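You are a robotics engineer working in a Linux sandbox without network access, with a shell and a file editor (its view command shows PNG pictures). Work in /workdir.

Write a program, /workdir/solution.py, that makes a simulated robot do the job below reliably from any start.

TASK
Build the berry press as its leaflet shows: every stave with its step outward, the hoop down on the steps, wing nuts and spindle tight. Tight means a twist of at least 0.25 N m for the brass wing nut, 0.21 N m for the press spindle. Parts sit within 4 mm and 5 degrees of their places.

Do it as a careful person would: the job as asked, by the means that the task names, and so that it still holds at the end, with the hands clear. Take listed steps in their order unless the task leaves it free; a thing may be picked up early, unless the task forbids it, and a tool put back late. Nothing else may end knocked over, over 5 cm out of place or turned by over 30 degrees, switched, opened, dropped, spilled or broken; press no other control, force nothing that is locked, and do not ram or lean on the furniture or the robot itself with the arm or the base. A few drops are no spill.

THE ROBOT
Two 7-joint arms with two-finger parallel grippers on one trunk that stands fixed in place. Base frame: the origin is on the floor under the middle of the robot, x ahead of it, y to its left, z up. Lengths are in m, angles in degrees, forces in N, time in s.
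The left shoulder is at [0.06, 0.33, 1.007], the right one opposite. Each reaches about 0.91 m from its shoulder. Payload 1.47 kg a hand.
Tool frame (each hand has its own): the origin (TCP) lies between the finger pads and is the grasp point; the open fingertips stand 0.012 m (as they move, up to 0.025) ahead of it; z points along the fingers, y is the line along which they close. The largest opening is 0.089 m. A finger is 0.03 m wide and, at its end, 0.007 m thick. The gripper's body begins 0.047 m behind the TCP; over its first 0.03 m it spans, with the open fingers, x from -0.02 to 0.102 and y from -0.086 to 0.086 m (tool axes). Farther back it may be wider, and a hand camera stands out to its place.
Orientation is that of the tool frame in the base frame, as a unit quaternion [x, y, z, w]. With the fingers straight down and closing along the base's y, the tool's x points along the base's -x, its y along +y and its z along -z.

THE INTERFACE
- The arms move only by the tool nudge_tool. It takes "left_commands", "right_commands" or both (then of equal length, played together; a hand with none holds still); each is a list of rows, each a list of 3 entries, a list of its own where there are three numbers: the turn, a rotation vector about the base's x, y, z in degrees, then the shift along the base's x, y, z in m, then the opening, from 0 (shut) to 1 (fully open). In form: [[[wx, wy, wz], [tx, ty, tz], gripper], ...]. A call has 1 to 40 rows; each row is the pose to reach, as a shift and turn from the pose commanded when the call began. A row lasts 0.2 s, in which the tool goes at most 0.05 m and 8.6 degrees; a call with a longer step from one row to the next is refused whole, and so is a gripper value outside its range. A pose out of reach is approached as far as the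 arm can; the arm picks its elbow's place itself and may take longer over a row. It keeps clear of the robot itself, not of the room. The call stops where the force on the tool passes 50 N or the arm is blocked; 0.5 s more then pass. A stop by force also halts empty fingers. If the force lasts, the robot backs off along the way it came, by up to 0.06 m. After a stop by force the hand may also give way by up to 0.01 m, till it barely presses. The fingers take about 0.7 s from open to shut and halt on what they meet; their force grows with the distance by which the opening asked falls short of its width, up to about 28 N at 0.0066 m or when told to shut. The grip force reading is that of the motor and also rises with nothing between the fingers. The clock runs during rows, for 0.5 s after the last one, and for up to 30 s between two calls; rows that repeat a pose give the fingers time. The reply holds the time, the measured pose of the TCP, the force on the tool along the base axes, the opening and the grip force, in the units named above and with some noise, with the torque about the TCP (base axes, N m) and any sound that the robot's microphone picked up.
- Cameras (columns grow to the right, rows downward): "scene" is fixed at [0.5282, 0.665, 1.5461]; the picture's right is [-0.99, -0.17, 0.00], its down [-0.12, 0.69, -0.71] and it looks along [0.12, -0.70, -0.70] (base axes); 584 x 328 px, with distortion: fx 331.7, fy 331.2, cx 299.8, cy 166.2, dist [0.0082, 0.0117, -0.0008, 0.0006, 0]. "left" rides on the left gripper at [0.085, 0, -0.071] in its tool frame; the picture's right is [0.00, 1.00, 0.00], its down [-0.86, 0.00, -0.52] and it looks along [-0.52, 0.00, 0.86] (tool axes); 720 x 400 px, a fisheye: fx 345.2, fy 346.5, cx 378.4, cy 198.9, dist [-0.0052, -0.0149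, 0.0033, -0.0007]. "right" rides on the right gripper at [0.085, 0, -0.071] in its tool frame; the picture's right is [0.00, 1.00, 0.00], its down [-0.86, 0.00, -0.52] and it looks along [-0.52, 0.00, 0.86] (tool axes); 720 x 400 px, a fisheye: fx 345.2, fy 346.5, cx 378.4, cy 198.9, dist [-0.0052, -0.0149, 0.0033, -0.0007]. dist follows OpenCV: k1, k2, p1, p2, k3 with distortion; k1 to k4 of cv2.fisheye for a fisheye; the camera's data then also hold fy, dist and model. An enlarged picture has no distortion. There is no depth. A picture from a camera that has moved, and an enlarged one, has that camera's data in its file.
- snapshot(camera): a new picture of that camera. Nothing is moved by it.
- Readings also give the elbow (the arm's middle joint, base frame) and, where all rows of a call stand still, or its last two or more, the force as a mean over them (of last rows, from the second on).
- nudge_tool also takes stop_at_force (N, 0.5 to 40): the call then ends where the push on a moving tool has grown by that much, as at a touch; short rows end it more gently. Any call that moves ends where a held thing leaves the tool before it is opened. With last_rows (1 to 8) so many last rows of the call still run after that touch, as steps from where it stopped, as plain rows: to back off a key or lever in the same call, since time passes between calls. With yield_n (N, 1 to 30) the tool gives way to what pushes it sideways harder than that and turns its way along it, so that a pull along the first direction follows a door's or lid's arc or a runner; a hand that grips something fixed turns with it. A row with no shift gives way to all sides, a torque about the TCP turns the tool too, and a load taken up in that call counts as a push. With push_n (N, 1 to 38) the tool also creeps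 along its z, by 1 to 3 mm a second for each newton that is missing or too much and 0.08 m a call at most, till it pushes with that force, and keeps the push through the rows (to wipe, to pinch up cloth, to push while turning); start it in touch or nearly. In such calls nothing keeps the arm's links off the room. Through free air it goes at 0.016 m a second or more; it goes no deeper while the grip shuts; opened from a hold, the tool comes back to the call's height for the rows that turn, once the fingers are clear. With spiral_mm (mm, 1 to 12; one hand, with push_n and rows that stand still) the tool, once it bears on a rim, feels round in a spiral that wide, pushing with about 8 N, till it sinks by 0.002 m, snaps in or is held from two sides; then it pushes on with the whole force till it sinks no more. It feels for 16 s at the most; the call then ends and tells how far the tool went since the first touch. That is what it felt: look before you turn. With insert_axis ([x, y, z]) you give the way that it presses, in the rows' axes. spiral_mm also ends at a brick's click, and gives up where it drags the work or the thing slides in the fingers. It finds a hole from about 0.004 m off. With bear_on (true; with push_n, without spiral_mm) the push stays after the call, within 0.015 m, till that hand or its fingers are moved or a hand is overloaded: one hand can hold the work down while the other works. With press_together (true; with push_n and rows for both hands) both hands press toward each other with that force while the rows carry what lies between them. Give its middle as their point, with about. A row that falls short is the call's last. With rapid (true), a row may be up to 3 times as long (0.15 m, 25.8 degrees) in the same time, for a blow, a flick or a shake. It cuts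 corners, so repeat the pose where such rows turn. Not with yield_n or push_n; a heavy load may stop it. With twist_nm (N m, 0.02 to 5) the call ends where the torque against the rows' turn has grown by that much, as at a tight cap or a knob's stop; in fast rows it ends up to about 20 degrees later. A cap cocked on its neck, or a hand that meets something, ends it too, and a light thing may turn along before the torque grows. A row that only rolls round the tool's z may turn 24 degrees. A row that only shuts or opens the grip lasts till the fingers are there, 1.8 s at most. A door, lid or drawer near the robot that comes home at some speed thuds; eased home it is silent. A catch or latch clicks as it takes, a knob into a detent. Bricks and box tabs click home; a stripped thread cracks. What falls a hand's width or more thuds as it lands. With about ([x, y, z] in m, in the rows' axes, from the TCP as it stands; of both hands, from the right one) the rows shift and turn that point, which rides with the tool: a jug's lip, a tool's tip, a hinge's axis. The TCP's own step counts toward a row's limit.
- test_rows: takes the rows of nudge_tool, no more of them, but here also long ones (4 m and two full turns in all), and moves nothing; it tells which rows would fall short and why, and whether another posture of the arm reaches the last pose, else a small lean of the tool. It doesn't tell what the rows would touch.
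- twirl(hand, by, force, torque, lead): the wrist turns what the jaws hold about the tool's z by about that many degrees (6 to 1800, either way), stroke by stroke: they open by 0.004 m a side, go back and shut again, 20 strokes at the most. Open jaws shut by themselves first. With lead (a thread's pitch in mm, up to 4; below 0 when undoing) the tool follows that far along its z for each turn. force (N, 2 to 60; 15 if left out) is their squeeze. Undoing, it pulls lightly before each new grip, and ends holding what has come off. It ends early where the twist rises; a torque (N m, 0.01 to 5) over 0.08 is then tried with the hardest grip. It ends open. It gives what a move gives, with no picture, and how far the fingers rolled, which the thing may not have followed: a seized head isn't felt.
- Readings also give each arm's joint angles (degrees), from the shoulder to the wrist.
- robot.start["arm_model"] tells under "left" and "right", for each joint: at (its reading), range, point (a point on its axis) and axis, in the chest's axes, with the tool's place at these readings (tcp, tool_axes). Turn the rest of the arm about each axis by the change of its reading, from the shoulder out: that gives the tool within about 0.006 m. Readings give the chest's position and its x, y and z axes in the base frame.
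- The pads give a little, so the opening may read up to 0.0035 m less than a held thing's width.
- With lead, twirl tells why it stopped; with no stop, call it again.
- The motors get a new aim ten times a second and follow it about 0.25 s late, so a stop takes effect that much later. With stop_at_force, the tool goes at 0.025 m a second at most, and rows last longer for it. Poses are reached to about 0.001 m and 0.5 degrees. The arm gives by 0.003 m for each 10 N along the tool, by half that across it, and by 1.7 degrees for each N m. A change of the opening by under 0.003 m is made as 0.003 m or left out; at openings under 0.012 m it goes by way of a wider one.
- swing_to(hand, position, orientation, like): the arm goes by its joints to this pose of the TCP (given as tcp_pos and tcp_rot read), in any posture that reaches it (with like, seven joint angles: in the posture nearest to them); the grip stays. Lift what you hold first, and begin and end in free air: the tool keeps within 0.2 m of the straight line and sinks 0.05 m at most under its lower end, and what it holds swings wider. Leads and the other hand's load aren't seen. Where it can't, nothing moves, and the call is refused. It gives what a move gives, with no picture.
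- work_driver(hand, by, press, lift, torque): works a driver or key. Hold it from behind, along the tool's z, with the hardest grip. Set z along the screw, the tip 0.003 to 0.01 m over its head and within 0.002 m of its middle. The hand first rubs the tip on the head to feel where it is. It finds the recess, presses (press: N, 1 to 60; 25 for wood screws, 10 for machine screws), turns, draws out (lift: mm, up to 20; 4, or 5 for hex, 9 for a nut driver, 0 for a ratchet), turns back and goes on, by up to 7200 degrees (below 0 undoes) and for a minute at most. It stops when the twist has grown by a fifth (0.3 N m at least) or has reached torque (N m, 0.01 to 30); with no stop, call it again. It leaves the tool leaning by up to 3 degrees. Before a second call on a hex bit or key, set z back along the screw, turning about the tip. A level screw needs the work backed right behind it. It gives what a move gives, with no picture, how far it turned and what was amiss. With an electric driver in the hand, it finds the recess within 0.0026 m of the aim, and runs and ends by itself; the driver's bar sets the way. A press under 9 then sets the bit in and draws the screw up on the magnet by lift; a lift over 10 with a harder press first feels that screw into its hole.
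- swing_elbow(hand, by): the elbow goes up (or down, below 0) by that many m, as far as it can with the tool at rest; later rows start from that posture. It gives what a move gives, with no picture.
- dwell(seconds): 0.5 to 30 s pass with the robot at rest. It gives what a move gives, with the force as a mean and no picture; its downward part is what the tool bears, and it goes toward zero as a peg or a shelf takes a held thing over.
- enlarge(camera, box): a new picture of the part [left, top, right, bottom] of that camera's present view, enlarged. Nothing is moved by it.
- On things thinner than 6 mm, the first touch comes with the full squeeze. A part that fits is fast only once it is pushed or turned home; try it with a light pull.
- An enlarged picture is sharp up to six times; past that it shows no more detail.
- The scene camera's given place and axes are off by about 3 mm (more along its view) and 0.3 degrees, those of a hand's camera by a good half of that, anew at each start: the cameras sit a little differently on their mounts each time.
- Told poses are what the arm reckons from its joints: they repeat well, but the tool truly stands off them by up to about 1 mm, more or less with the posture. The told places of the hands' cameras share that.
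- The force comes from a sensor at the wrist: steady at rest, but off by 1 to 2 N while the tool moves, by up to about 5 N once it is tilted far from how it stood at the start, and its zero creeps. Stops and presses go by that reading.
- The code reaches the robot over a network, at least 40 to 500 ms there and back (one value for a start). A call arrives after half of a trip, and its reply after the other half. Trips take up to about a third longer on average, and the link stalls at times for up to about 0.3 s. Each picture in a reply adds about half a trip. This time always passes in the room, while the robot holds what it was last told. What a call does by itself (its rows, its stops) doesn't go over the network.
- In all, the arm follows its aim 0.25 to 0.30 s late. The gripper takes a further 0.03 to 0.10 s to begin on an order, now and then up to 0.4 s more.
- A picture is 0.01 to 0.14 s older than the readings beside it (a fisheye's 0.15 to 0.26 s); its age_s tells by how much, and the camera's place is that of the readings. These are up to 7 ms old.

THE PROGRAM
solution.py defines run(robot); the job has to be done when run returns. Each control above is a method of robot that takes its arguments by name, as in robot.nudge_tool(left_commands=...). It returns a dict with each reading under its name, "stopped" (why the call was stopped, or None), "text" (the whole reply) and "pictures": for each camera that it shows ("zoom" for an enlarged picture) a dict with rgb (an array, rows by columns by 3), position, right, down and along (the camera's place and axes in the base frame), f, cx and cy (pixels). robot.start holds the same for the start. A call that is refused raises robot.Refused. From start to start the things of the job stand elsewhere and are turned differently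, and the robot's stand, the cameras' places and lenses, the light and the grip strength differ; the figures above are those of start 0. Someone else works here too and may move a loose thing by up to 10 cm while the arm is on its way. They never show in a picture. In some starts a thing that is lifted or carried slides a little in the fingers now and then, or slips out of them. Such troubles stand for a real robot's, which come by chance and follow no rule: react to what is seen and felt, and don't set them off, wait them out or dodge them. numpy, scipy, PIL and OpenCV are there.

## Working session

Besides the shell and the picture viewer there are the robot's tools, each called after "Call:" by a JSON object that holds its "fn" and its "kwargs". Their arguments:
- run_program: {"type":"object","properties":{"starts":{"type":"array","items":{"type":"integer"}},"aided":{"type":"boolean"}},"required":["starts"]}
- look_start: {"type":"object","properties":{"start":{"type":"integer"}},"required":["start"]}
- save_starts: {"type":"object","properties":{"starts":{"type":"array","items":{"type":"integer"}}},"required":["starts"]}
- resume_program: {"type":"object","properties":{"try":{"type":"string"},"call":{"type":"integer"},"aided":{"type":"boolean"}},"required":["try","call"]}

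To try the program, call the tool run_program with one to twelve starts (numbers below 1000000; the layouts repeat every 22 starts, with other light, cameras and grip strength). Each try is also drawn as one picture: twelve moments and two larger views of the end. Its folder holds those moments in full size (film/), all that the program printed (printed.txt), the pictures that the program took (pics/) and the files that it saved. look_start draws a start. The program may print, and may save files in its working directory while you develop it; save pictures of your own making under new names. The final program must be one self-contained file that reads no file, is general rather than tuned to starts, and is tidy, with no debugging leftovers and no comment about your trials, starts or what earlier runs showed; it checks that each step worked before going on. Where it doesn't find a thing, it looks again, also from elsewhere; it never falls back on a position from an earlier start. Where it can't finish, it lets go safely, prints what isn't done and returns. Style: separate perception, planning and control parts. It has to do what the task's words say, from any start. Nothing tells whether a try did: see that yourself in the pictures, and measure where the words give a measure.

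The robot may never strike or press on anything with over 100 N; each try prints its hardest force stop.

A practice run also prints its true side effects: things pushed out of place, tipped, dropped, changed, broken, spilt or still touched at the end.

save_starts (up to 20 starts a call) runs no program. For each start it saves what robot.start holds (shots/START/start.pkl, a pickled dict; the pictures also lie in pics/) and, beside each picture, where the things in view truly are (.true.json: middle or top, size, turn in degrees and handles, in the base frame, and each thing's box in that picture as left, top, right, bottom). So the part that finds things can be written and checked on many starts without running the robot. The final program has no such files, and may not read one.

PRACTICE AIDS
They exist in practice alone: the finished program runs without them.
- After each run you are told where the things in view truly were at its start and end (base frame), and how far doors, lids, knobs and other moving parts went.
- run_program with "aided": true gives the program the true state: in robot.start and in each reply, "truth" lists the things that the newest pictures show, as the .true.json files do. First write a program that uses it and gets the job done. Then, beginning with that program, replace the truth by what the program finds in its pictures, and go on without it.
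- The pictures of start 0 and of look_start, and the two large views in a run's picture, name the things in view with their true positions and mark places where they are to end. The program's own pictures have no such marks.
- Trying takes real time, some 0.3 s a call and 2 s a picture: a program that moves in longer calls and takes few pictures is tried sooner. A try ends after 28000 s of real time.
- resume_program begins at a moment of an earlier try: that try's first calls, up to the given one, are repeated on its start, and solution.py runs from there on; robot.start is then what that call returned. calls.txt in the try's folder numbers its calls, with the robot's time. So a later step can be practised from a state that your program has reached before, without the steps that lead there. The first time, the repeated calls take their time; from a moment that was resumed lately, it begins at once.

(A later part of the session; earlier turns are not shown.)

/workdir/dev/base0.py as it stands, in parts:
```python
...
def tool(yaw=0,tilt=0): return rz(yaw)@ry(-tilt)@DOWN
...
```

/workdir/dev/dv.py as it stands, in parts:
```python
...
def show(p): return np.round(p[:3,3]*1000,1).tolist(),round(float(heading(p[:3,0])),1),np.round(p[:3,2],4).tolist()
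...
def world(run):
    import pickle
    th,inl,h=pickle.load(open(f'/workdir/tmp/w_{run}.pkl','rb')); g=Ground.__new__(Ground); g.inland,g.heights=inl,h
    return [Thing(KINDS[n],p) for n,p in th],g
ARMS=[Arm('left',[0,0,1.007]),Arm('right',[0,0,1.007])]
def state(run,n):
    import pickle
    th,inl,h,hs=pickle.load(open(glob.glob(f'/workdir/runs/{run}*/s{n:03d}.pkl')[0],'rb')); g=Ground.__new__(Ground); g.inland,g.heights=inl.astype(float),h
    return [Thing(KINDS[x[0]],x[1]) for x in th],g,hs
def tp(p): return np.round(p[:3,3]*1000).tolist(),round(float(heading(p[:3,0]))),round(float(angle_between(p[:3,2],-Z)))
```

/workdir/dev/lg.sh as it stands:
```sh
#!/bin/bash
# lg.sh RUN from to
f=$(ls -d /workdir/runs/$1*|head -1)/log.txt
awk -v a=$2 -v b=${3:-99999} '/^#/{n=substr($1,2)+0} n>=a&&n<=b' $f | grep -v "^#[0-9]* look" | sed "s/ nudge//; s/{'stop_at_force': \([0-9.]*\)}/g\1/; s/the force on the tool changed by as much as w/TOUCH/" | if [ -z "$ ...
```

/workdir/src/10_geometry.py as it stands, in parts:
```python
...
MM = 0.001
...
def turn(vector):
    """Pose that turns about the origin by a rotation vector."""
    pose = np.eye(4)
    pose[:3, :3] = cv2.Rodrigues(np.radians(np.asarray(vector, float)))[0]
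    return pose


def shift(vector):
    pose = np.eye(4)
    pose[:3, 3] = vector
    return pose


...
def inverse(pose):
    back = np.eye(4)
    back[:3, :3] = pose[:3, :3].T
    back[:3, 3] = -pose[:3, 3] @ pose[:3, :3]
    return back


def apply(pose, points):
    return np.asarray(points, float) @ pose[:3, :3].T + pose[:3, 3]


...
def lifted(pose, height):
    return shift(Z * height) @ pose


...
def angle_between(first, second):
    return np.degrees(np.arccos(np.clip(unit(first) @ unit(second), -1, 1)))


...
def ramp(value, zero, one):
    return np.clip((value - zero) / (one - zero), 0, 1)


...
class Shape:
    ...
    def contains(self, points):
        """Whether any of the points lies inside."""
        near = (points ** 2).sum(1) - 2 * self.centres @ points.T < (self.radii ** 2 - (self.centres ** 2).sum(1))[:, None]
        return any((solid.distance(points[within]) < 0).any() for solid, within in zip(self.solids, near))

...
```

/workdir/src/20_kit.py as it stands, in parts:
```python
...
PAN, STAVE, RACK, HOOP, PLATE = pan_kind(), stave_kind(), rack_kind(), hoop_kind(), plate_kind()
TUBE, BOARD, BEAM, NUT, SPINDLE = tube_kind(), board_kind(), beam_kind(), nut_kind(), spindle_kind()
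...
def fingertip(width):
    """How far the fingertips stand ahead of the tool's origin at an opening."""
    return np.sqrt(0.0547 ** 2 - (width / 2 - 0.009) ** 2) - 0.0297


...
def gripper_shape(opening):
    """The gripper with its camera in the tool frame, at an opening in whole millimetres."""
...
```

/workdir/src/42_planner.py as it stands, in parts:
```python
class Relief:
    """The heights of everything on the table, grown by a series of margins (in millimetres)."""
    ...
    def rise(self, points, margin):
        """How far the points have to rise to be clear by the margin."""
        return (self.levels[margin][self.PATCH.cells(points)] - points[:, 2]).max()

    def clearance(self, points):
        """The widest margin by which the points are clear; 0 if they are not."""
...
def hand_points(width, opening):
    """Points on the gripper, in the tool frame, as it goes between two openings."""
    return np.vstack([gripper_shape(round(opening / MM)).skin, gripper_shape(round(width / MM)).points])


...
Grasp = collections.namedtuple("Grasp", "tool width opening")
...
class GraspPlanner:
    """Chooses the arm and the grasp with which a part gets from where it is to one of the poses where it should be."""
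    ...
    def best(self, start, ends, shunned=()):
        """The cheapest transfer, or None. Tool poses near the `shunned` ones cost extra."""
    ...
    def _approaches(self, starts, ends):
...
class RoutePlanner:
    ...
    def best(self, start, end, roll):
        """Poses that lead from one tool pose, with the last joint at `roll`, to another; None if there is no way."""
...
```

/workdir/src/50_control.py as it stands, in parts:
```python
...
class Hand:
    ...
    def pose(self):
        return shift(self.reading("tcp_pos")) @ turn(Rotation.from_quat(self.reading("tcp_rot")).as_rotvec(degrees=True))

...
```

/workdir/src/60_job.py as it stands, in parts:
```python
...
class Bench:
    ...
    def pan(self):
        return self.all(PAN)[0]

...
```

```bash
cd /workdir && M=1 W=220 dev/lg.sh 016_start23 200 220;  W=200 dev/lg.sh 016_start24 56 110; ls runs/016_start24 runs/016_start28
```

```text
#200 t510 l 2  (710.9 204.3 832.5 y-62.5 t0.3) F 0.2 -0.1 0.1 M 0.02 0.04 0.01 w17.6 j7 -54  
#201 t514 l 3 g7 (710.8 204.2 774.2 y-62.5 t0.3) F -0.2 -0.1 0.3 M 0.02 -0.02 0.01 w17.6 j7 -55  
#202 t515 l 2  (710.7 204.2 774.3 y-62.5 t0.3) F -0.4 0.2 0.2 M 0.00 -0.01 0.02 w4.3 j7 -55  
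#203 t517 l 5  (711.3 204.3 804.1 y-62.6 t0.3) F 0.0 0.0 -1.7 M -0.05 0.12 0.00 w4.3 j7 -55  
#204 t521 l 15  (530.6 -41.2 911.4 y-89.0 t0.6) F 0.1 0.0 -1.5 M 0.00 0.13 -0.01 w4.7 j7 -50  
    register pan (603.3 -40.0 740.2 y-59.2 t0.1) moved -0.7 0.4 0.3 rot -0.0 0.0 0.1 score 0.88 TRUTH d -0.8 1.0 0.6 dyaw -0.2 tilt 0
    measure hoop (603.8 -39.9 876.9 y-179.2 t0.3) moved -0.0 0.2 -0.0 rot -0.1 -0.0 0.0 score 0.56 TRUTH d 1.8 -1.0 10.9 dyaw -0.0 tilt 9
#206 t524 l 2  (530.0 -41.5 901.3 y-89.0 t0.6) F 0.6 0.1 -1.3 M -0.02 0.13 0.00 w4.7 j7 -50  
#207 t526 l 7 g5 (530.4 -41.5 885.4 y-89.2 t0.6) F 0.4 -0.1 -1.0 M -0.03 0.11 -0.02 w4.3 j7 -50  
#208 t527 l 2  (530.6 -41.3 886.1 y-89.1 t0.5) F 0.4 -0.3 0.6 M 0.01 0.07 0.00 w18.0 j7 -50  
#209 t529 l 4  (530.0 -41.0 946.2 y-89.1 t0.6) F 0.2 -0.1 -0.2 M 0.02 0.03 -0.01 w18.0 j7 -50  
    refit hoop (601.9 -40.6 839.7 y-59.3 t0.1) moved -1.4 -0.4 0.0 rot 0.0 -0.0 -0.0 score 1.00 TRUTH d -1.1 -0.6 0.7 dyaw 0.0 tilt 0
== SAVE 210 hoop real 553 cpu 79
#211 t537 l 20  (479.9 419.8 1049.9 y-0.0 t9.9) F 0.2 0.0 0.0 M 0.01 0.05 -0.01 w18.0 j7 -7  
#212 t542 r 18  (724.8 -227.9 866.9 y23.9 t0.2) F -0.3 -0.5 -0.3 M 0.08 -0.05 0.01 w60.1 j7 -32  
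    refit plate (724.8 -229.1 740.1 y-6.3 t0.0) moved -0.4 -0.4 -0.3 rot 0.0 -0.0 -0.2 score 0.92 TRUTH d -0.2 -0.1 -0.0 dyaw -0.0 tilt 0
#214 t544 r 2  (724.6 -229.1 867.4 y23.9 t0.2) F -0.2 0.2 -0.1 M -0.03 -0.02 0.00 w38.2 j7 -32  
#215 t547 r 3 g7 (725.0 -229.0 807.1 y23.9 t0.2) F -0.1 0.0 0.0 M 0.00 -0.02 0.00 w38.2 j7 -34  
#216 t549 r 2  (724.9 -228.8 807.1 y23.9 t0.2) F 0.2 -0.4 -0.4 M 0.11 -0.06 -0.03 w24.1 j7 -34  
#217 t551 r 5  (725.1 -228.9 836.7 y24.0 t0.2) F -0.3 0.1 -2.8 M -0.01 -0.05 0.00 w24.1 j7 -33  
#218 t552 r 16  (725.3 -229.6 932.9 y23.9 t0.3) F -0.3 -0.4 0.2 M 0.05 -0.05 0.01 w0.0 j7 -30  the held thing left the tool; the commanded p
Traceback (most recent call last):
  File "solution.py", line 1529, in run
    b.fit(s,v); save(b,s.name)
    ~~~~~^^^^^
  File "solution.py", line 1445, in fit
    self.travel(hand, lifted(transfer.end, seat.entry + 0.015) @ inverse(hand.hold))
    ~~~~~~~~~~~^^^^^^^^^^^^^^^^^^^^^^^^^^^^^^^^^^^^^^^^^^^^^^^^^^^^^^^^^^^^^^^^^^^^^
  File "solution.py", line 1329, in travel
    raise Setback(f"travel: {stopped}")
<run_path>.Setback: travel: stopped in row 3 (right hand): the held thing left the tool; the commanded pose is now the measured one

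#56 t152 l 5  (685.5 189.4 830.2 y-0.3 t0.4) F 0.0 -0.2 -0.2 w45.5 j7 12  
== SAVE 56 pan real 199 cpu 55
#57 t157 l 17  (479.5 420.4 1050.1 y0.2 t9.8) F 0.2 -0.2 -0.2 w45.5 j7 -11  
#58 t162 r 22  (764.7 -144.5 864.1 y23.2 t8.0) F -0.3 -0.4 0.0 w60.5 j7 10  
    refit plate (767.5 -144.2 741.5 y-7.9 t0.0) moved 0.2 -0.7 -0.1 rot -0.0 0.0 -1.2 score 0.45 TRUTH d -0.5 -0.2 1.3 dyaw 0.0 tilt 0
#60 t164 r 2  (764.8 -144.9 864.6 y22.1 t8.0) F -0.1 -0.4 0.2 w37.4 j7 11  
#61 t167 r 3 g7 (765.1 -145.3 804.4 y22.1 t8.0) F -0.1 -0.3 0.0 w37.4 j7 12  
#62 t168 r 2  (765.0 -145.1 804.5 y22.1 t8.0) F -0.1 -0.7 0.2 w24.1 j7 12  
#63 t170 r 5  (765.3 -145.0 834.6 y22.1 t8.0) F -0.1 -0.5 -2.6 w24.1 j7 12  
#64 t175 r 18  (608.6 14.3 941.9 y34.4 t8.4) F -0.1 -0.6 -2.7 w24.1 j7 24  
    register pan (611.0 14.9 739.9 y-55.4 t0.2) moved -0.5 -1.1 0.2 rot 0.0 0.0 -0.0 score 0.91 TRUTH d -0.7 -0.7 0.4 dyaw -0.4 tilt 0
    measure plate (611.3 15.9 878.2 y-145.6 t1.1) moved -0.3 0.1 -0.7 rot 0.5 -0.5 0.0 score 0.82 TRUTH d -0.1 -1.4 1.1 dyaw -0.0 tilt 1
#66 t176 r 2  (609.2 14.2 933.6 y34.6 t7.8) F -0.2 -0.3 -2.5 w24.1 j7 24  
#67 t184 r 38 g5 (609.0 13.7 821.2 y34.6 t7.7) F -0.2 -0.3 -2.4 w24.1 j7 28  
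#68 t186 r 2 g5 (609.4 13.8 820.2 y34.4 t7.9) F 0.7 -0.4 1.8 w24.1 j7 28 e 0.1 0.0 2.1 J -11 59 63 86 -60 62 28 
#69 t187 r 2  (609.1 13.7 820.2 y34.5 t7.8) F -0.1 -0.3 0.2 w38.5 j7 28 e -0.2 -0.1 2.1 J -11 59 63 86 -60 63 28 
#70 t189 r 5  (608.9 13.6 878.5 y34.5 t7.8) F -0.2 -0.4 -0.1 w38.5 j7 26  
== SAVE 70 plate real 230 cpu 58
#71 t199 r 16  (721.2 -307.5 916.5 y10.9 t8.1) F -0.2 -0.2 0.0 w60.5 j7 16  
    refit tube (724.0 -307.3 750.7 y10.9 t0.0) moved 0.4 -0.3 0.0 rot 0.0 0.0 0.1 score 0.97 
#73 t200 r 2  (721.3 -307.3 916.8 y10.9 t8.1) F -0.2 -0.2 0.0 w32.5 j7 16  
#74 t204 r 3 g7 (721.4 -307.6 856.9 y10.9 t8.1) F -0.2 -0.3 -0.1 w32.5 j7 18  
#75 t205 r 2  (721.4 -307.6 857.1 y10.9 t8.0) F -0.2 -0.3 0.2 w17.5 j7 18  
#76 t207 r 5  (721.8 -308.0 886.9 y10.9 t8.1) F -0.3 -0.3 -1.4 w17.5 j7 17  
#77 t212 r 20  (545.8 104.6 1033.1 y64.4 t8.5) F 0.1 -0.4 -1.1 w17.5 j7 -1  
    register pan (611.1 14.2 739.8 y-55.1 t0.1) moved 0.1 -0.8 -0.1 rot -0.0 -0.0 0.2 score 0.83 TRUTH d -0.6 -1.5 0.3 dyaw -0.1 tilt 0
    measure tube (547.8 106.5 926.7 y-115.7 t0.4) moved 0.1 -0.8 -0.1 rot -0.6 0.1 -0.0 score 0.98 
#79 t213 r 2  (545.2 103.5 1022.7 y64.8 t8.9) F 0.0 -0.3 -1.1 w17.5 j7 -1  
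#80 t221 r 38 g5 (545.7 103.5 910.7 y64.7 t8.9) F 0.0 -0.4 -1.0 w16.8 j7 4  
#81 t225 r 15 g5 (545.9 103.7 875.1 y64.8 t9.0) F 0.3 0.0 0.5 w16.8 j7 4  TOUCH
#82 t226 r 2  (546.0 103.7 875.1 y64.8 t8.9) F -0.2 -0.3 0.3 w32.5 j7 4  
#83 t228 r 5  (545.9 103.6 935.1 y64.8 t9.0) F 0.1 -0.5 0.2 w32.5 j7 2  
== SAVE 83 tube 1 real 274 cpu 64
#84 t238 r 17  (665.0 -310.5 916.3 y6.4 t14.8) F -0.2 -0.4 0.2 w60.5 j7 26  
    refit tube (669.3 -310.5 750.9 y6.4 t0.0) moved 0.5 -0.6 0.0 rot 0.0 0.0 0.1 score 0.54 
#86 t240 r 2  (664.9 -310.5 916.6 y6.4 t14.8) F -0.3 -0.4 0.2 w32.5 j7 26  
#87 t243 r 3 g7 (665.1 -311.1 856.6 y6.4 t14.8) F -0.2 -0.5 0.3 w32.5 j7 30  
#88 t245 r 2  (665.1 -311.1 856.7 y6.5 t14.8) F -0.3 -0.4 0.4 w17.8 j7 30  
#89 t246 r 5  (664.8 -311.2 886.7 y6.4 t14.8) F -0.4 -0.2 -1.1 w17.8 j7 28  
#90 t251 r 18  (673.1 -74.6 1031.9 y-54.9 t14.4) F -0.4 -0.1 -1.4 w17.8 j7 94  
    register pan (611.9 16.1 739.9 y-55.4 t0.1) moved 0.7 2.0 0.0 rot 0.0 0.0 -0.3 score 0.84 TRUTH d 0.1 0.5 0.3 dyaw -0.4 tilt 0
    measure tube (675.1 -76.9 926.1 y125.0 t0.7) moved 0.2 0.2 -0.0 rot 0.3 0.0 0.0 score 0.93 
#92 t252 r 2  (672.9 -73.4 1021.3 y-55.4 t14.9) F -0.3 0.0 -1.3 w17.8 j7 95  
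#93 t261 r 38 g5 (673.2 -73.0 909.7 y-55.4 t14.9) F -0.2 -0.1 -1.3 w17.8 j7 103  
#94 t264 r 15 g5 (673.1 -73.0 874.8 y-55.4 t14.9) F -0.4 -0.2 0.2 w17.8 j7 106  TOUCH
#95 t266 r 2  (673.1 -73.0 874.7 y-55.4 t14.9) F -0.2 0.0 0.2 w31.5 j7 106  
#96 t267 r 5  (673.0 -72.6 934.7 y-55.4 t14.9) F -0.2 -0.1 0.0 w31.5 j7 102  
== SAVE 96 tube 2 real 316 cpu 71
#97 t272 r 18  (479.7 -419.7 1049.8 y0.0 t10.3) F -0.2 -0.1 0.2 w31.5 j7 22  
#98 t276 l 17  (679.1 189.6 829.9 y0.3 t0.4) F 0.0 0.1 0.1 w59.5 j7 14  
    refit beam (680.5 189.0 740.8 y179.8 t0.2) moved 0.1 -0.4 -0.2 rot -0.0 0.0 -0.0 score 0.77 TRUTH d 1.5 -0.9 0.8 dyaw -0.2 tilt 0
#100 t278 l 2  (680.0 188.3 829.7 y0.2 t0.4) F -0.1 -0.1 -0.1 w45.5 j7 14  
#101 t282 l 3 g7 (679.4 188.9 769.4 y0.2 t0.3) F -0.2 0.0 0.0 w45.5 j7 14  
#102 t283 l 2  (679.4 189.0 769.6 y0.2 t0.2) F -0.1 0.5 0.2 w31.8 j7 14  
#103 t285 l 5  (679.2 188.9 799.6 y0.3 t0.3) F -0.2 0.0 -1.6 w31.8 j7 14  
#104 t289 l 16  (610.9 16.1 955.0 y-54.4 t0.3) F -0.3 0.0 -1.8 w31.8 j7 -20  
    register pan (611.1 15.3 740.5 y-55.1 t0.1) moved -0.7 -0.9 0.6 rot 0.0 -0.0 0.3 score 0.86 TRUTH d -0.6 -0.4 0.9 dyaw -0.1 tilt 0
    measure beam (611.5 15.3 926.1 y125.4 t0.4) moved -0.2 0.1 -0.1 rot -0.1 -0.1 0.3 score 0.90 TRUTH d 0.4 -0.6 1.1 dyaw -0.6 tilt 0
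#106 t290 l 2  (609.6 15.1 945.0 y-54.4 t0.1) F -0.2 -0.1 -1.8 w31.8 j7 -20  
#107 t292 l 19 g5 (610.5 14.5 929.9 y-54.7 t0.3) F 2.4 -1.5 -1.6 w31.8 j7 -20  TOUCH
#108 t298 l 3 {'push_n': 8, 'spiral_mm': 4, 'insert_axis': [0, 0, -1]} (611.1 15.3 899.4 y-55.8 t2.3) F 0.1 -0.1 -0.4 w31.8 j7 -22  it sank and bears again, or is held from two 
   TEXT the left tool went since the first touch: [0.0005, 0.0003, -0.0168]
#109 t299 l 2  (611.2 15.3 899.4 y-55.8 t2.3) F -0.2 -0.2 -0.2 w45.5 j7 -22  
#110 t301 l 5  (610.9 15.3 959.5 y-55.8 t2.3) F 0.0 0.1 -0.1 w45.5 j7 -22  
== SAVE 110 beam real 354 cpu 72
runs/016_start24:
calls.txt
film
film.png
log.txt
o022_refit.jpg
o028_refit.jpg
o035_refit.jpg
o051_refit.jpg
o059_refit.jpg
o065_measure.jpg
o065_register.jpg
o072_refit.jpg
o078_measure.jpg
o078_register.jpg
o085_refit.jpg
o091_measure.jpg
o091_register.jpg
o099_refit.jpg
o105_measure.jpg
o105_register.jpg
o113_refit.jpg
o119_measure.jpg
o119_register.jpg
o134_refit.jpg
o140_measure.jpg
o140_register.jpg
o151_refit.jpg
o157_refit.jpg
o163_refit.jpg
pics
printed.txt
s020.pkl
s056.pkl
s070.pkl
s083.pkl
s096.pkl
s110.pkl
s132.pkl
s149.pkl
solution.py

runs/016_start28:
calls.txt
film
film.png
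log.txt
o022_refit.jpg
o029_refit.jpg
o044_refit.jpg
o046_refit.jpg
o057_refit.jpg
o059_refit.jpg
o068_refit.jpg
o076_refit.jpg
o082_measure.jpg
o082_register.jpg
o089_refit.jpg
o095_measure.jpg
o095_register.jpg
o102_refit.jpg
o108_measure.jpg
o108_register.jpg
o116_refit.jpg
o122_measure.jpg
o122_register.jpg
o129_refit.jpg
o135_measure.jpg
o135_register.jpg
o153_refit.jpg
o159_measure.jpg
o159_register.jpg
pics
printed.txt
s020.pkl
s073.pkl
s087.pkl
s100.pkl
s113.pkl
s126.pkl
s151.pkl
s175.pkl
solution.py
```

View /workdir/runs/016_start28/film.png

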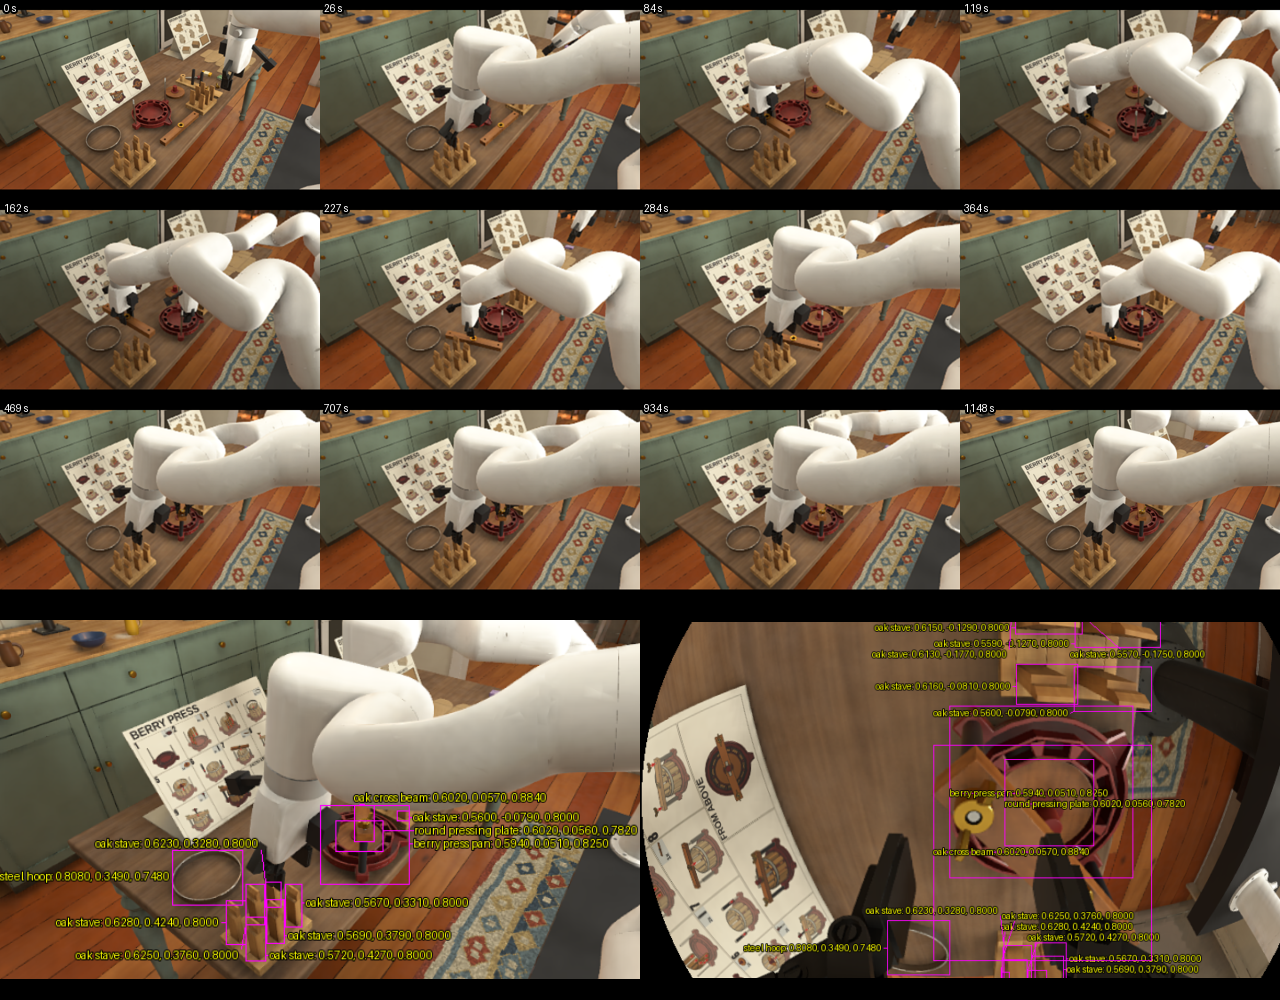

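```bash
cd /workdir && ls runs/016_start28/pics | grep png | tail -12; ls runs/016_start24/pics | grep png | tail -22; cat mont.py
```

```text
129_zoom.png
135_zoom.png
144_zoom.png
151_zoom.png
159_zoom.png
166_zoom.png
169_zoom.png
190_zoom.png
192_zoom.png
198_zoom.png
201_zoom.png
220_zoom.png
101_zoom.png
110_zoom.png
116_zoom.png
126_zoom.png
133_zoom.png
142_zoom.png
149_zoom.png
152_zoom.png
167_zoom.png
169_zoom.png
175_zoom.png
178_zoom.png
185_zoom.png
187_zoom.png
189_zoom.png
191_zoom.png
194_zoom.png
196_zoom.png
198_zoom.png
200_zoom.png
202_zoom.png
204_zoom.png
import cv2,sys,numpy as np
out=sys.argv[1]; cols=int(sys.argv[2]); fs=sys.argv[3:]
import os
sc=float(os.environ.get('SC',1))
ims=[cv2.imread(f) for f in fs]
ims=[cv2.resize(i,None,fx=sc,fy=sc,interpolation=cv2.INTER_AREA) for i in ims]
H=max(i.shape[0] for i in ims);W=max(i.shape[1] for i in ims)
rows=(len(ims)+cols-1)//cols
M=np.zeros((rows*H,cols*W,3),np.uint8)
for k,(i,f) in enumerate(zip(ims,fs)):
    i=i.copy();cv2.putText(i,f.split('/')[-1][:-4],(4,14),0,.5,(0,255,255),1)
    M[k//cols*H:k//cols*H+i.shape[0],k%cols*W:k%cols*W+i.shape[1]]=i
cv2.imwrite(out,M)
```

```bash
cd /workdir && SC=0.6 python mont.py tmp/m.png 3 runs/016_start28/pics/{166,169,190,220}_zoom.png runs/016_start24/pics/{152,167,169,175}_zoom.png runs/016_start24/o151_refit.jpg
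```

```text
(no output)
```

View /workdir/tmp/m.png

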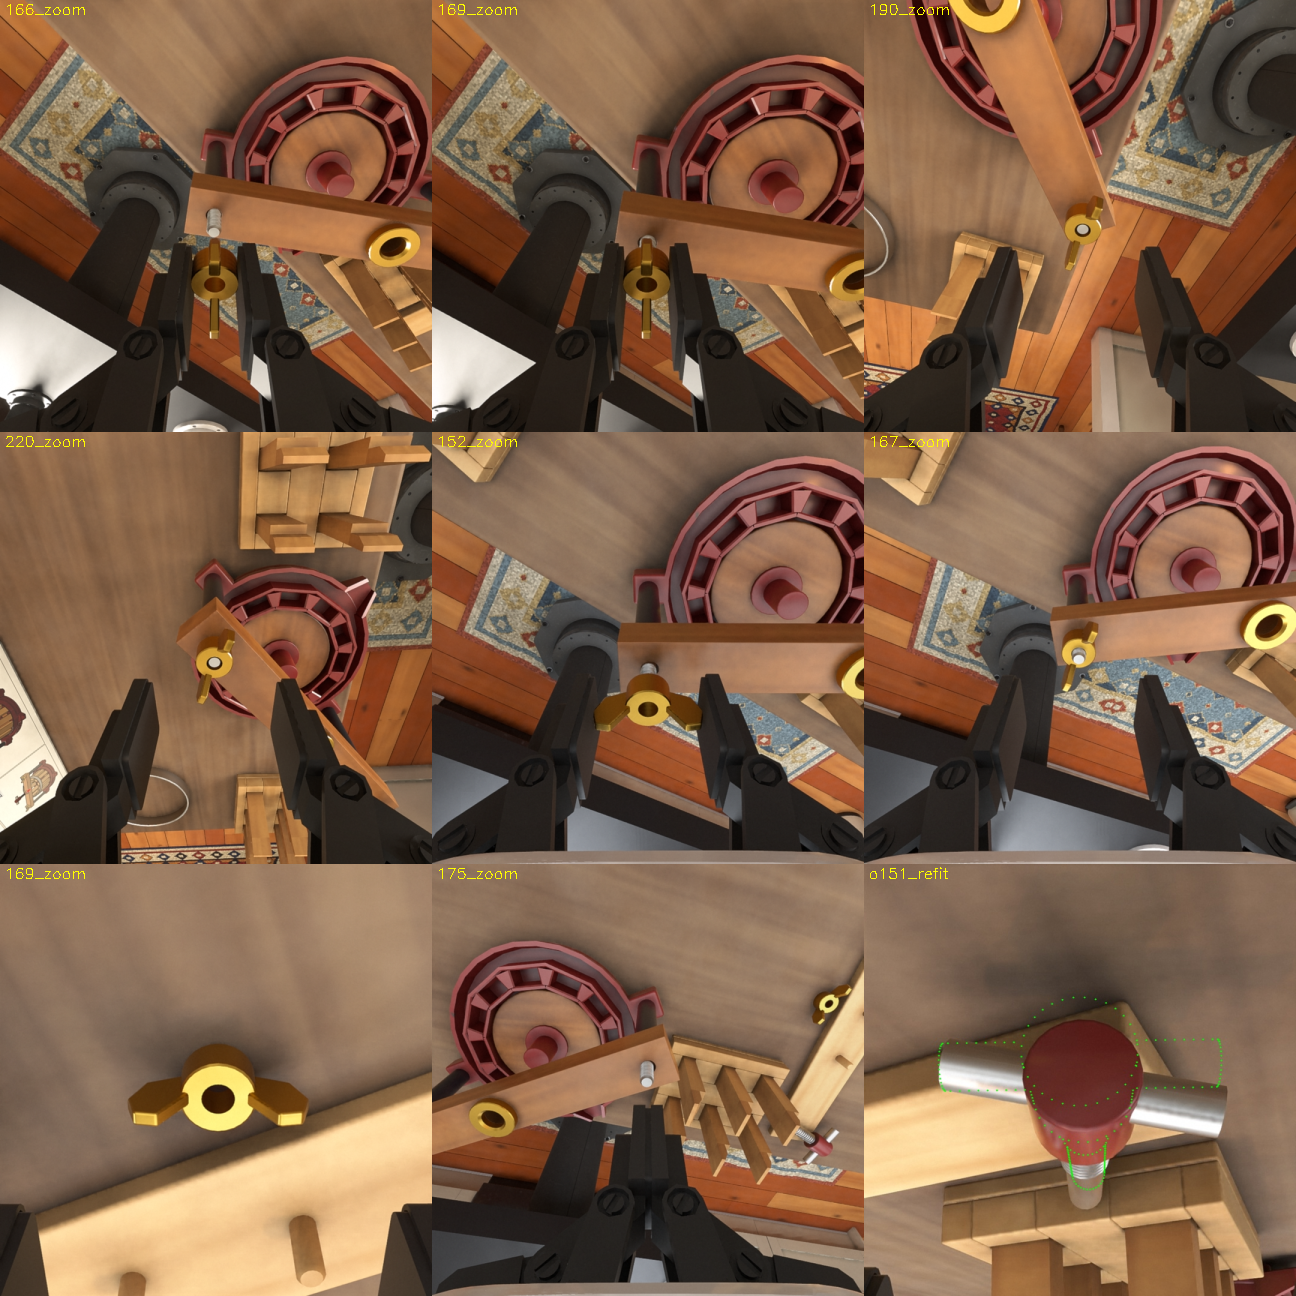

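```bash
cd /workdir && sed -n '134,141p' runs/016_start28/calls.txt | cut -c1-200; cat dev/state.py; cat > tmp/a.py <<'E'
exec(open('/workdir/dev/dv.py').read())
th,g,hs=state('016_start28',175)
for t in th:
    if t.kind is not STAVE: print(t.kind.name,show(t.pose))
r=Relief(g,th); im=cv2.applyColorMap((ramp(r.levels[1],.74,.92)**.5*255).astype(np.uint8),cv2.COLORMAP_TURBO)[::-1,::-1][150:700]
cv2.imwrite('tmp/m.png',im)
E
OMP_NUM_THREADS=1 python tmp/a.py
```

```text
134 408.5 s nudge_tool
135 408.8 s enlarge
136 410.5 s nudge_tool
137 412.7 s nudge_tool
138 413.0 s enlarge
139 414.9 s nudge_tool
140 416.6 s nudge_tool
141 443.1 s twirl
import sys,base64,zlib,glob
f=glob.glob('/workdir/runs/%s*/**/s%03d.pkl'%(sys.argv[1],int(sys.argv[2])),recursive=True)[0]
open('/workdir/tmp/state.py','w').write('STATE=(%r,%d)\n'%(base64.b85encode(zlib.compress(open(f,'rb').read())),int(sys.argv[2])))
pan ([600.5, 56.9, 740.3], -51.8, [0.0003, -0.0001, 1.0])
hoop ([808.2, 349.0, 740.7], 5.0, [-0.0004, -0.0001, 1.0])
plate ([600.5, 56.9, 759.8], 38.2, [0.0003, -0.0001, 1.0])
beam ([600.6, 56.9, 869.3], -51.8, [0.0003, -0.0001, 1.0])
rack ([586.2, -128.0, 739.3], 178.2, [-0.0, -0.0002, 1.0])
rack ([597.7, 377.5, 740.5], 177.0, [-0.0001, 0.0001, 1.0])
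board ([682.8, -261.3, 739.8], 1.4, [-0.0004, 0.0004, 1.0])
tube ([531.3, 144.9, 768.3], 68.2, [0.0003, -0.0001, 1.0])
tube ([669.8, -31.2, 768.3], -81.8, [0.0003, -0.0001, 1.0])
spindle ([738.9, -342.2, 752.0], -44.0, [-0.7032, -0.7082, -0.0631])
wing nut ([531.4, 144.9, 891.3], -51.8, [0.0003, -0.0001, 1.0])
wing nut ([669.8, -31.2, 891.3], -51.8, [0.0003, -0.0001, 1.0])
```

View /workdir/tmp/m.png

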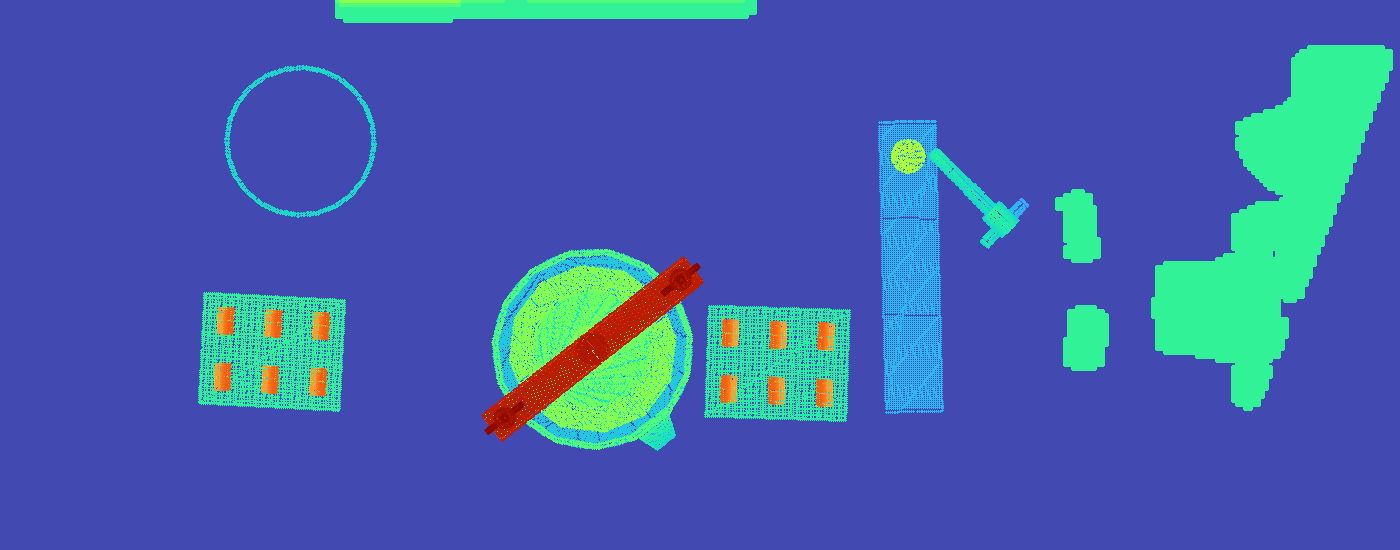

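```bash
cd /workdir
cat > tmp/a.py <<'E'
exec(open('/workdir/dev/dv.py').read())
th,g,hs=state('016_start28',175)
sp=[t for t in th if t.kind is SPINDLE][0]; pan=th[0]
for low in (.038,.045,.055):
  ends=[pan.pose@shift(Z*(.157+low))@turn(Z*a) for a in range(0,360,20)]
  grips=[(Z*z*MM,X,w*MM,c) for z,w,c in ((-18,13.6,0),(-25,13.6,.3),(-45,11.6,1))]
  t0=time.time(); t=GraspPlanner(Relief(g,[x for x in th if x is not sp]),ARMS,SPINDLE,.098-low,100,grips).best(sp.pose,ends)
  print(low,t and (t.cost,t.arm.sign,tp(t.start@t.grasp.tool),tp(t.end@t.grasp.tool),t.grasp.tool[:3,3],t.grasp.width),time.time()-t0)
print(sp.pose)
for f in sorted(glob.glob('/workdir/tmp/w_*pkl')):
    run=f.split('w_')[-1][:-4]; th,g=world(run)
    print(run,[ (np.round(t.pose[:3,3]*1000).tolist(),round(angle_between(t.pose[:3,2],Z)),round(90-angle_between(t.pose[:3,0],Z))) for t in th if t.kind in(NUT,SPINDLE)])
E
OMP_NUM_THREADS=1 python tmp/a.py
```

```text
0.038 None 5.405979633331299
0.045 None 8.940876483917236
0.055 None 8.368851900100708
[[ 0.70215091  0.11204664 -0.70315692  0.73893042]
 [-0.6776549  -0.19796975 -0.70823147 -0.34215654]
 [-0.21855875  0.9737831  -0.06307569  0.75203239]
 [ 0.          0.          0.          1.        ]]
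009_start22 [([646.0, -410.0, 758.0], 90, 0), ([908.0, -337.0, 741.0], 0, 0), ([585.0, -410.0, 753.0], 100, -8)]
009_start23 [([829.0, -418.0, 757.0], 92, -1), ([685.0, -424.0, 739.0], 0, 0), ([607.0, -404.0, 740.0], 0, 0)]
009_start24 [([556.0, -337.0, 756.0], 88, 1), ([576.0, -399.0, 739.0], 0, 0), ([715.0, -258.0, 739.0], 0, 0)]
009_start25 [([691.0, -146.0, 751.0], 86, 7), ([786.0, -380.0, 741.0], 0, 0), ([627.0, -336.0, 753.0], 0, 0)]
009_start26 [([572.0, -380.0, 752.0], 85, -6), ([629.0, -338.0, 741.0], 0, 0), ([776.0, -340.0, 740.0], 0, 0)]
009_start27 [([602.0, -318.0, 752.0], 86, 1), ([559.0, -353.0, 739.0], 0, 0), ([771.0, -329.0, 739.0], 0, 0)]
009_start28 [([739.0, -343.0, 750.0], 93, -2), ([591.0, -332.0, 739.0], 0, 0), ([625.0, -253.0, 751.0], 0, 0)]
009_start30 [([809.0, -367.0, 754.0], 84, 5), ([591.0, -334.0, 745.0], 0, 0), ([511.0, -277.0, 745.0], 0, 0)]
009_start32 [([666.0, -428.0, 754.0], 90, -4), ([519.0, -393.0, 739.0], 0, 0), ([879.0, -322.0, 740.0], 0, 0)]
010_start29 [([569.0, -307.0, 754.0], 85, 3), ([704.0, -328.0, 739.0], 0, 0), ([672.0, -107.0, 742.0], 0, 0)]
010_start33 [([871.0, -314.0, 751.0], 84, 15), ([585.0, -346.0, 739.0], 0, 0), ([687.0, -353.0, 740.0], 0, 0)]
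011_start31 [([902.0, -311.0, 752.0], 86, 0), ([706.0, -310.0, 740.0], 0, 0), ([734.0, -426.0, 740.0], 0, 0)]
```

```bash
cd /workdir && cat > tmp/a.py <<'E'
exec(open('/workdir/dev/dv.py').read())
th,g,hs=state('016_start28',175)
sp=[t for t in th if t.kind is SPINDLE][0]; pan=th[0]
low=.045
ends=[pan.pose@shift(Z*(.157+low))@turn(Z*a) for a in range(0,360,20)]
grips=[(Z*z*MM,X,w*MM,c) for z,w,c in ((-20,13.6,0),)]
r=Relief(g,[x for x in th if x is not sp]); P=GraspPlanner(r,ARMS,SPINDLE,.098-low,100,grips)
for cost,arm,basis,w,picks,puts in P._approaches([sp.pose@t for t in SPINDLE.twins],ends):
    out=[]
    for d in (5,2):
        G=Grasp(basis@shift([0,0,d*MM-fingertip(w)]),w,w+.007); pts=hand_points(w,G.opening)
        out+=[d,[r.clearance(apply(p@G.tool,pts)) for _,p in picks],round(r.rise(apply(picks[0][1]@G.tool,pts),1)*1000,1),max(r.clearance(apply(p@G.tool,pts)) for _,p in puts)]
    print(arm.sign,tp(picks[0][1]@basis),tp(puts[0][1]@basis),len(puts),out)
E
OMP_NUM_THREADS=1 python tmp/a.py
```

```text
-1 ([753.0, -328.0, 753.0], -158, 64) ([601.0, 57.0, 922.0], 38, 30) 9 [5, [0], np.float64(55.9), 12, 2, [0], np.float64(56.2), 12]
-1 ([753.0, -328.0, 753.0], -152, 57) ([601.0, 57.0, 922.0], 38, 37) 9 [5, [0], np.float64(39.6), 12, 2, [0], np.float64(39.9), 12]
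-1 ([753.0, -328.0, 753.0], -148, 50) ([601.0, 57.0, 922.0], 38, 45) 9 [5, [0], np.float64(23.2), 8, 2, [0], np.float64(22.6), 12]
-1 ([753.0, -328.0, 753.0], -145, 43) ([601.0, 57.0, 922.0], 38, 52) 9 [5, [0], np.float64(3.9), 8, 2, [0], np.float64(2.4), 12]
-1 ([753.0, -328.0, 753.0], -142, 36) ([601.0, 57.0, 922.0], 38, 60) 9 [5, [0], np.float64(2.9), 8, 2, [0], np.float64(0.5), 8]
-1 ([753.0, -328.0, 753.0], -140, 29) ([601.0, 57.0, 922.0], 38, 67) 9 [5, [0], np.float64(1.7), 8, 2, [20], np.float64(-0.9), 8]
-1 ([753.0, -328.0, 753.0], -138, 22) ([601.0, 57.0, 922.0], 38, 75) 9 [5, [0], np.float64(0.4), 8, 2, [20], np.float64(-2.4), 8]
-1 ([753.0, -328.0, 753.0], -136, 17) ([601.0, 57.0, 922.0], 38, 82) 8 [5, [20], np.float64(-1.1), 8, 2, [20], np.float64(-4.0), 8]
-1 ([753.0, -328.0, 753.0], 44, 17) ([601.0, 57.0, 922.0], 138, 82) 7 [5, [20], np.float64(-1.1), 8, 2, [20], np.float64(-4.0), 8]
-1 ([753.0, -328.0, 753.0], 42, 22) ([601.0, 57.0, 922.0], 138, 75) 9 [5, [0], np.float64(0.4), 8, 2, [20], np.float64(-2.4), 8]
-1 ([753.0, -328.0, 753.0], 40, 29) ([601.0, 57.0, 922.0], 138, 67) 9 [5, [0], np.float64(1.7), 8, 2, [20], np.float64(-0.9), 8]
-1 ([753.0, -328.0, 753.0], 38, 36) ([601.0, 57.0, 922.0], 138, 60) 9 [5, [0], np.float64(2.9), 8, 2, [0], np.float64(0.5), 8]
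-1 ([753.0, -328.0, 753.0], 35, 43) ([601.0, 57.0, 922.0], 138, 52) 9 [5, [0], np.float64(3.9), 8, 2, [0], np.float64(1.7), 12]
-1 ([753.0, -328.0, 753.0], 32, 50) ([601.0, 57.0, 922.0], 138, 45) 9 [5, [0], np.float64(4.9), 8, 2, [0], np.float64(3.0), 12]
-1 ([753.0, -328.0, 753.0], 28, 57) ([601.0, 57.0, 922.0], 138, 37) 9 [5, [0], np.float64(8.9), 12, 2, [0], np.float64(7.3), 12]
-1 ([753.0, -328.0, 753.0], 22, 64) ([601.0, 57.0, 922.0], 138, 30) 9 [5, [0], np.float64(23.7), 12, 2, [0], np.float64(17.4), 12]
-1 ([753.0, -328.0, 753.0], 22, 64) ([601.0, 57.0, 922.0], 138, 30) 9 [5, [0], np.float64(23.7), 12, 2, [0], np.float64(17.4), 12]
-1 ([753.0, -328.0, 753.0], 28, 57) ([601.0, 57.0, 922.0], 138, 37) 9 [5, [0], np.float64(8.9), 12, 2, [0], np.float64(7.3), 12]
-1 ([753.0, -328.0, 753.0], 32, 50) ([601.0, 57.0, 922.0], 138, 45) 9 [5, [0], np.float64(4.9), 8, 2, [0], np.float64(3.0), 12]
-1 ([753.0, -328.0, 753.0], 35, 43) ([601.0, 57.0, 922.0], 138, 52) 9 [5, [0], np.float64(3.9), 8, 2, [0], np.float64(1.7), 12]
-1 ([753.0, -328.0, 753.0], 38, 36) ([601.0, 57.0, 922.0], 138, 60) 9 [5, [0], np.float64(2.9), 8, 2, [0], np.float64(0.5), 8]
-1 ([753.0, -328.0, 753.0], 40, 29) ([601.0, 57.0, 922.0], 138, 67) 9 [5, [0], np.float64(1.7), 8, 2, [20], np.float64(-0.9), 8]
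-1 ([753.0, -328.0, 753.0], 42, 22) ([601.0, 57.0, 922.0], 138, 75) 9 [5, [0], np.float64(0.4), 8, 2, [20], np.float64(-2.4), 8]
-1 ([753.0, -328.0, 753.0], 44, 17) ([601.0, 57.0, 922.0], 138, 82) 7 [5, [20], np.float64(-1.1), 8, 2, [20], np.float64(-4.0), 8]
-1 ([753.0, -328.0, 753.0], -136, 17) ([601.0, 57.0, 922.0], 38, 82) 8 [5, [20], np.float64(-1.1), 8, 2, [20], np.float64(-4.0), 8]
-1 ([753.0, -328.0, 753.0], -138, 22) ([601.0, 57.0, 922.0], 38, 75) 9 [5, [0], np.float64(0.4), 8, 2, [20], np.float64(-2.4), 8]
-1 ([753.0, -328.0, 753.0], -140, 29) ([601.0, 57.0, 922.0], 38, 67) 9 [5, [0], np.float64(1.7), 8, 2, [20], np.float64(-0.9), 8]
-1 ([753.0, -328.0, 753.0], -142, 36) ([601.0, 57.0, 922.0], 38, 60) 9 [5, [0], np.float64(2.9), 8, 2, [0], np.float64(0.5), 8]
-1 ([753.0, -328.0, 753.0], -145, 43) ([601.0, 57.0, 922.0], 38, 52) 9 [5, [0], np.float64(3.9), 8, 2, [0], np.float64(2.4), 12]
-1 ([753.0, -328.0, 753.0], -148, 50) ([601.0, 57.0, 922.0], 38, 45) 9 [5, [0], np.float64(23.2), 8, 2, [0], np.float64(22.6), 12]
-1 ([753.0, -328.0, 753.0], -152, 57) ([601.0, 57.0, 922.0], 38, 37) 9 [5, [0], np.float64(39.6), 12, 2, [0], np.float64(39.9), 12]
-1 ([753.0, -328.0, 753.0], -158, 64) ([601.0, 57.0, 922.0], 38, 30) 9 [5, [0], np.float64(55.9), 12, 2, [0], np.float64(56.2), 12]
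```

```bash
cd /workdir && cat >> tmp/a.py <<'E'
print('----')
f=GraspPlanner._sound
def s(self,arm,grasp,pose,rise):
    ok=f(self,arm,grasp,pose,rise); tool=pose@grasp.tool
    c=[gripper_shape(round(o/MM)).contains(apply(inverse(lifted(tool,h))@pose,self.kind.shape.skin)) for o,h in [(grasp.width+.002,0),*((grasp.opening,h) for h in (0,.015,.03,.05))]]
    print(ok,tp(tool),np.array(c)*1); return ok
GraspPlanner._sound=s
P.best(sp.pose,ends)
E
OMP_NUM_THREADS=1 python tmp/a.py | sed -n '/----/,$p' | head -20
```

```text
----
True ([752.0, -336.0, 774.0], -145, 43) [0 0 0 0 0]
False ([584.0, 44.0, 927.0], 38, 52) [0 0 0 1 1]
False ([748.0, -339.0, 773.0], -145, 43) [1 0 0 0 0]
True ([752.0, -336.0, 774.0], -145, 43) [0 0 0 0 0]
False ([584.0, 44.0, 927.0], 38, 52) [0 0 1 1 1]
True ([751.0, -338.0, 776.0], -145, 43) [0 0 0 0 0]
False ([582.0, 42.0, 929.0], 38, 52) [0 0 0 1 0]
False ([748.0, -339.0, 773.0], -145, 43) [1 0 0 0 0]
True ([751.0, -338.0, 776.0], -145, 43) [0 0 0 0 0]
False ([582.0, 42.0, 929.0], 38, 52) [0 0 1 1 1]
True ([752.0, -336.0, 774.0], -145, 43) [0 0 0 0 0]
False ([584.0, 44.0, 927.0], 38, 52) [0 0 0 1 1]
False ([748.0, -339.0, 773.0], -145, 43) [1 0 0 0 0]
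True ([752.0, -336.0, 774.0], -145, 43) [0 0 0 0 0]
False ([584.0, 44.0, 927.0], 38, 52) [0 0 1 1 1]
True ([751.0, -338.0, 776.0], -145, 43) [0 0 0 0 0]
False ([582.0, 42.0, 929.0], 38, 52) [0 0 0 1 0]
False ([748.0, -339.0, 773.0], -145, 43) [1 0 0 0 0]
True ([751.0, -338.0, 776.0], -145, 43) [0 0 0 0 0]
```

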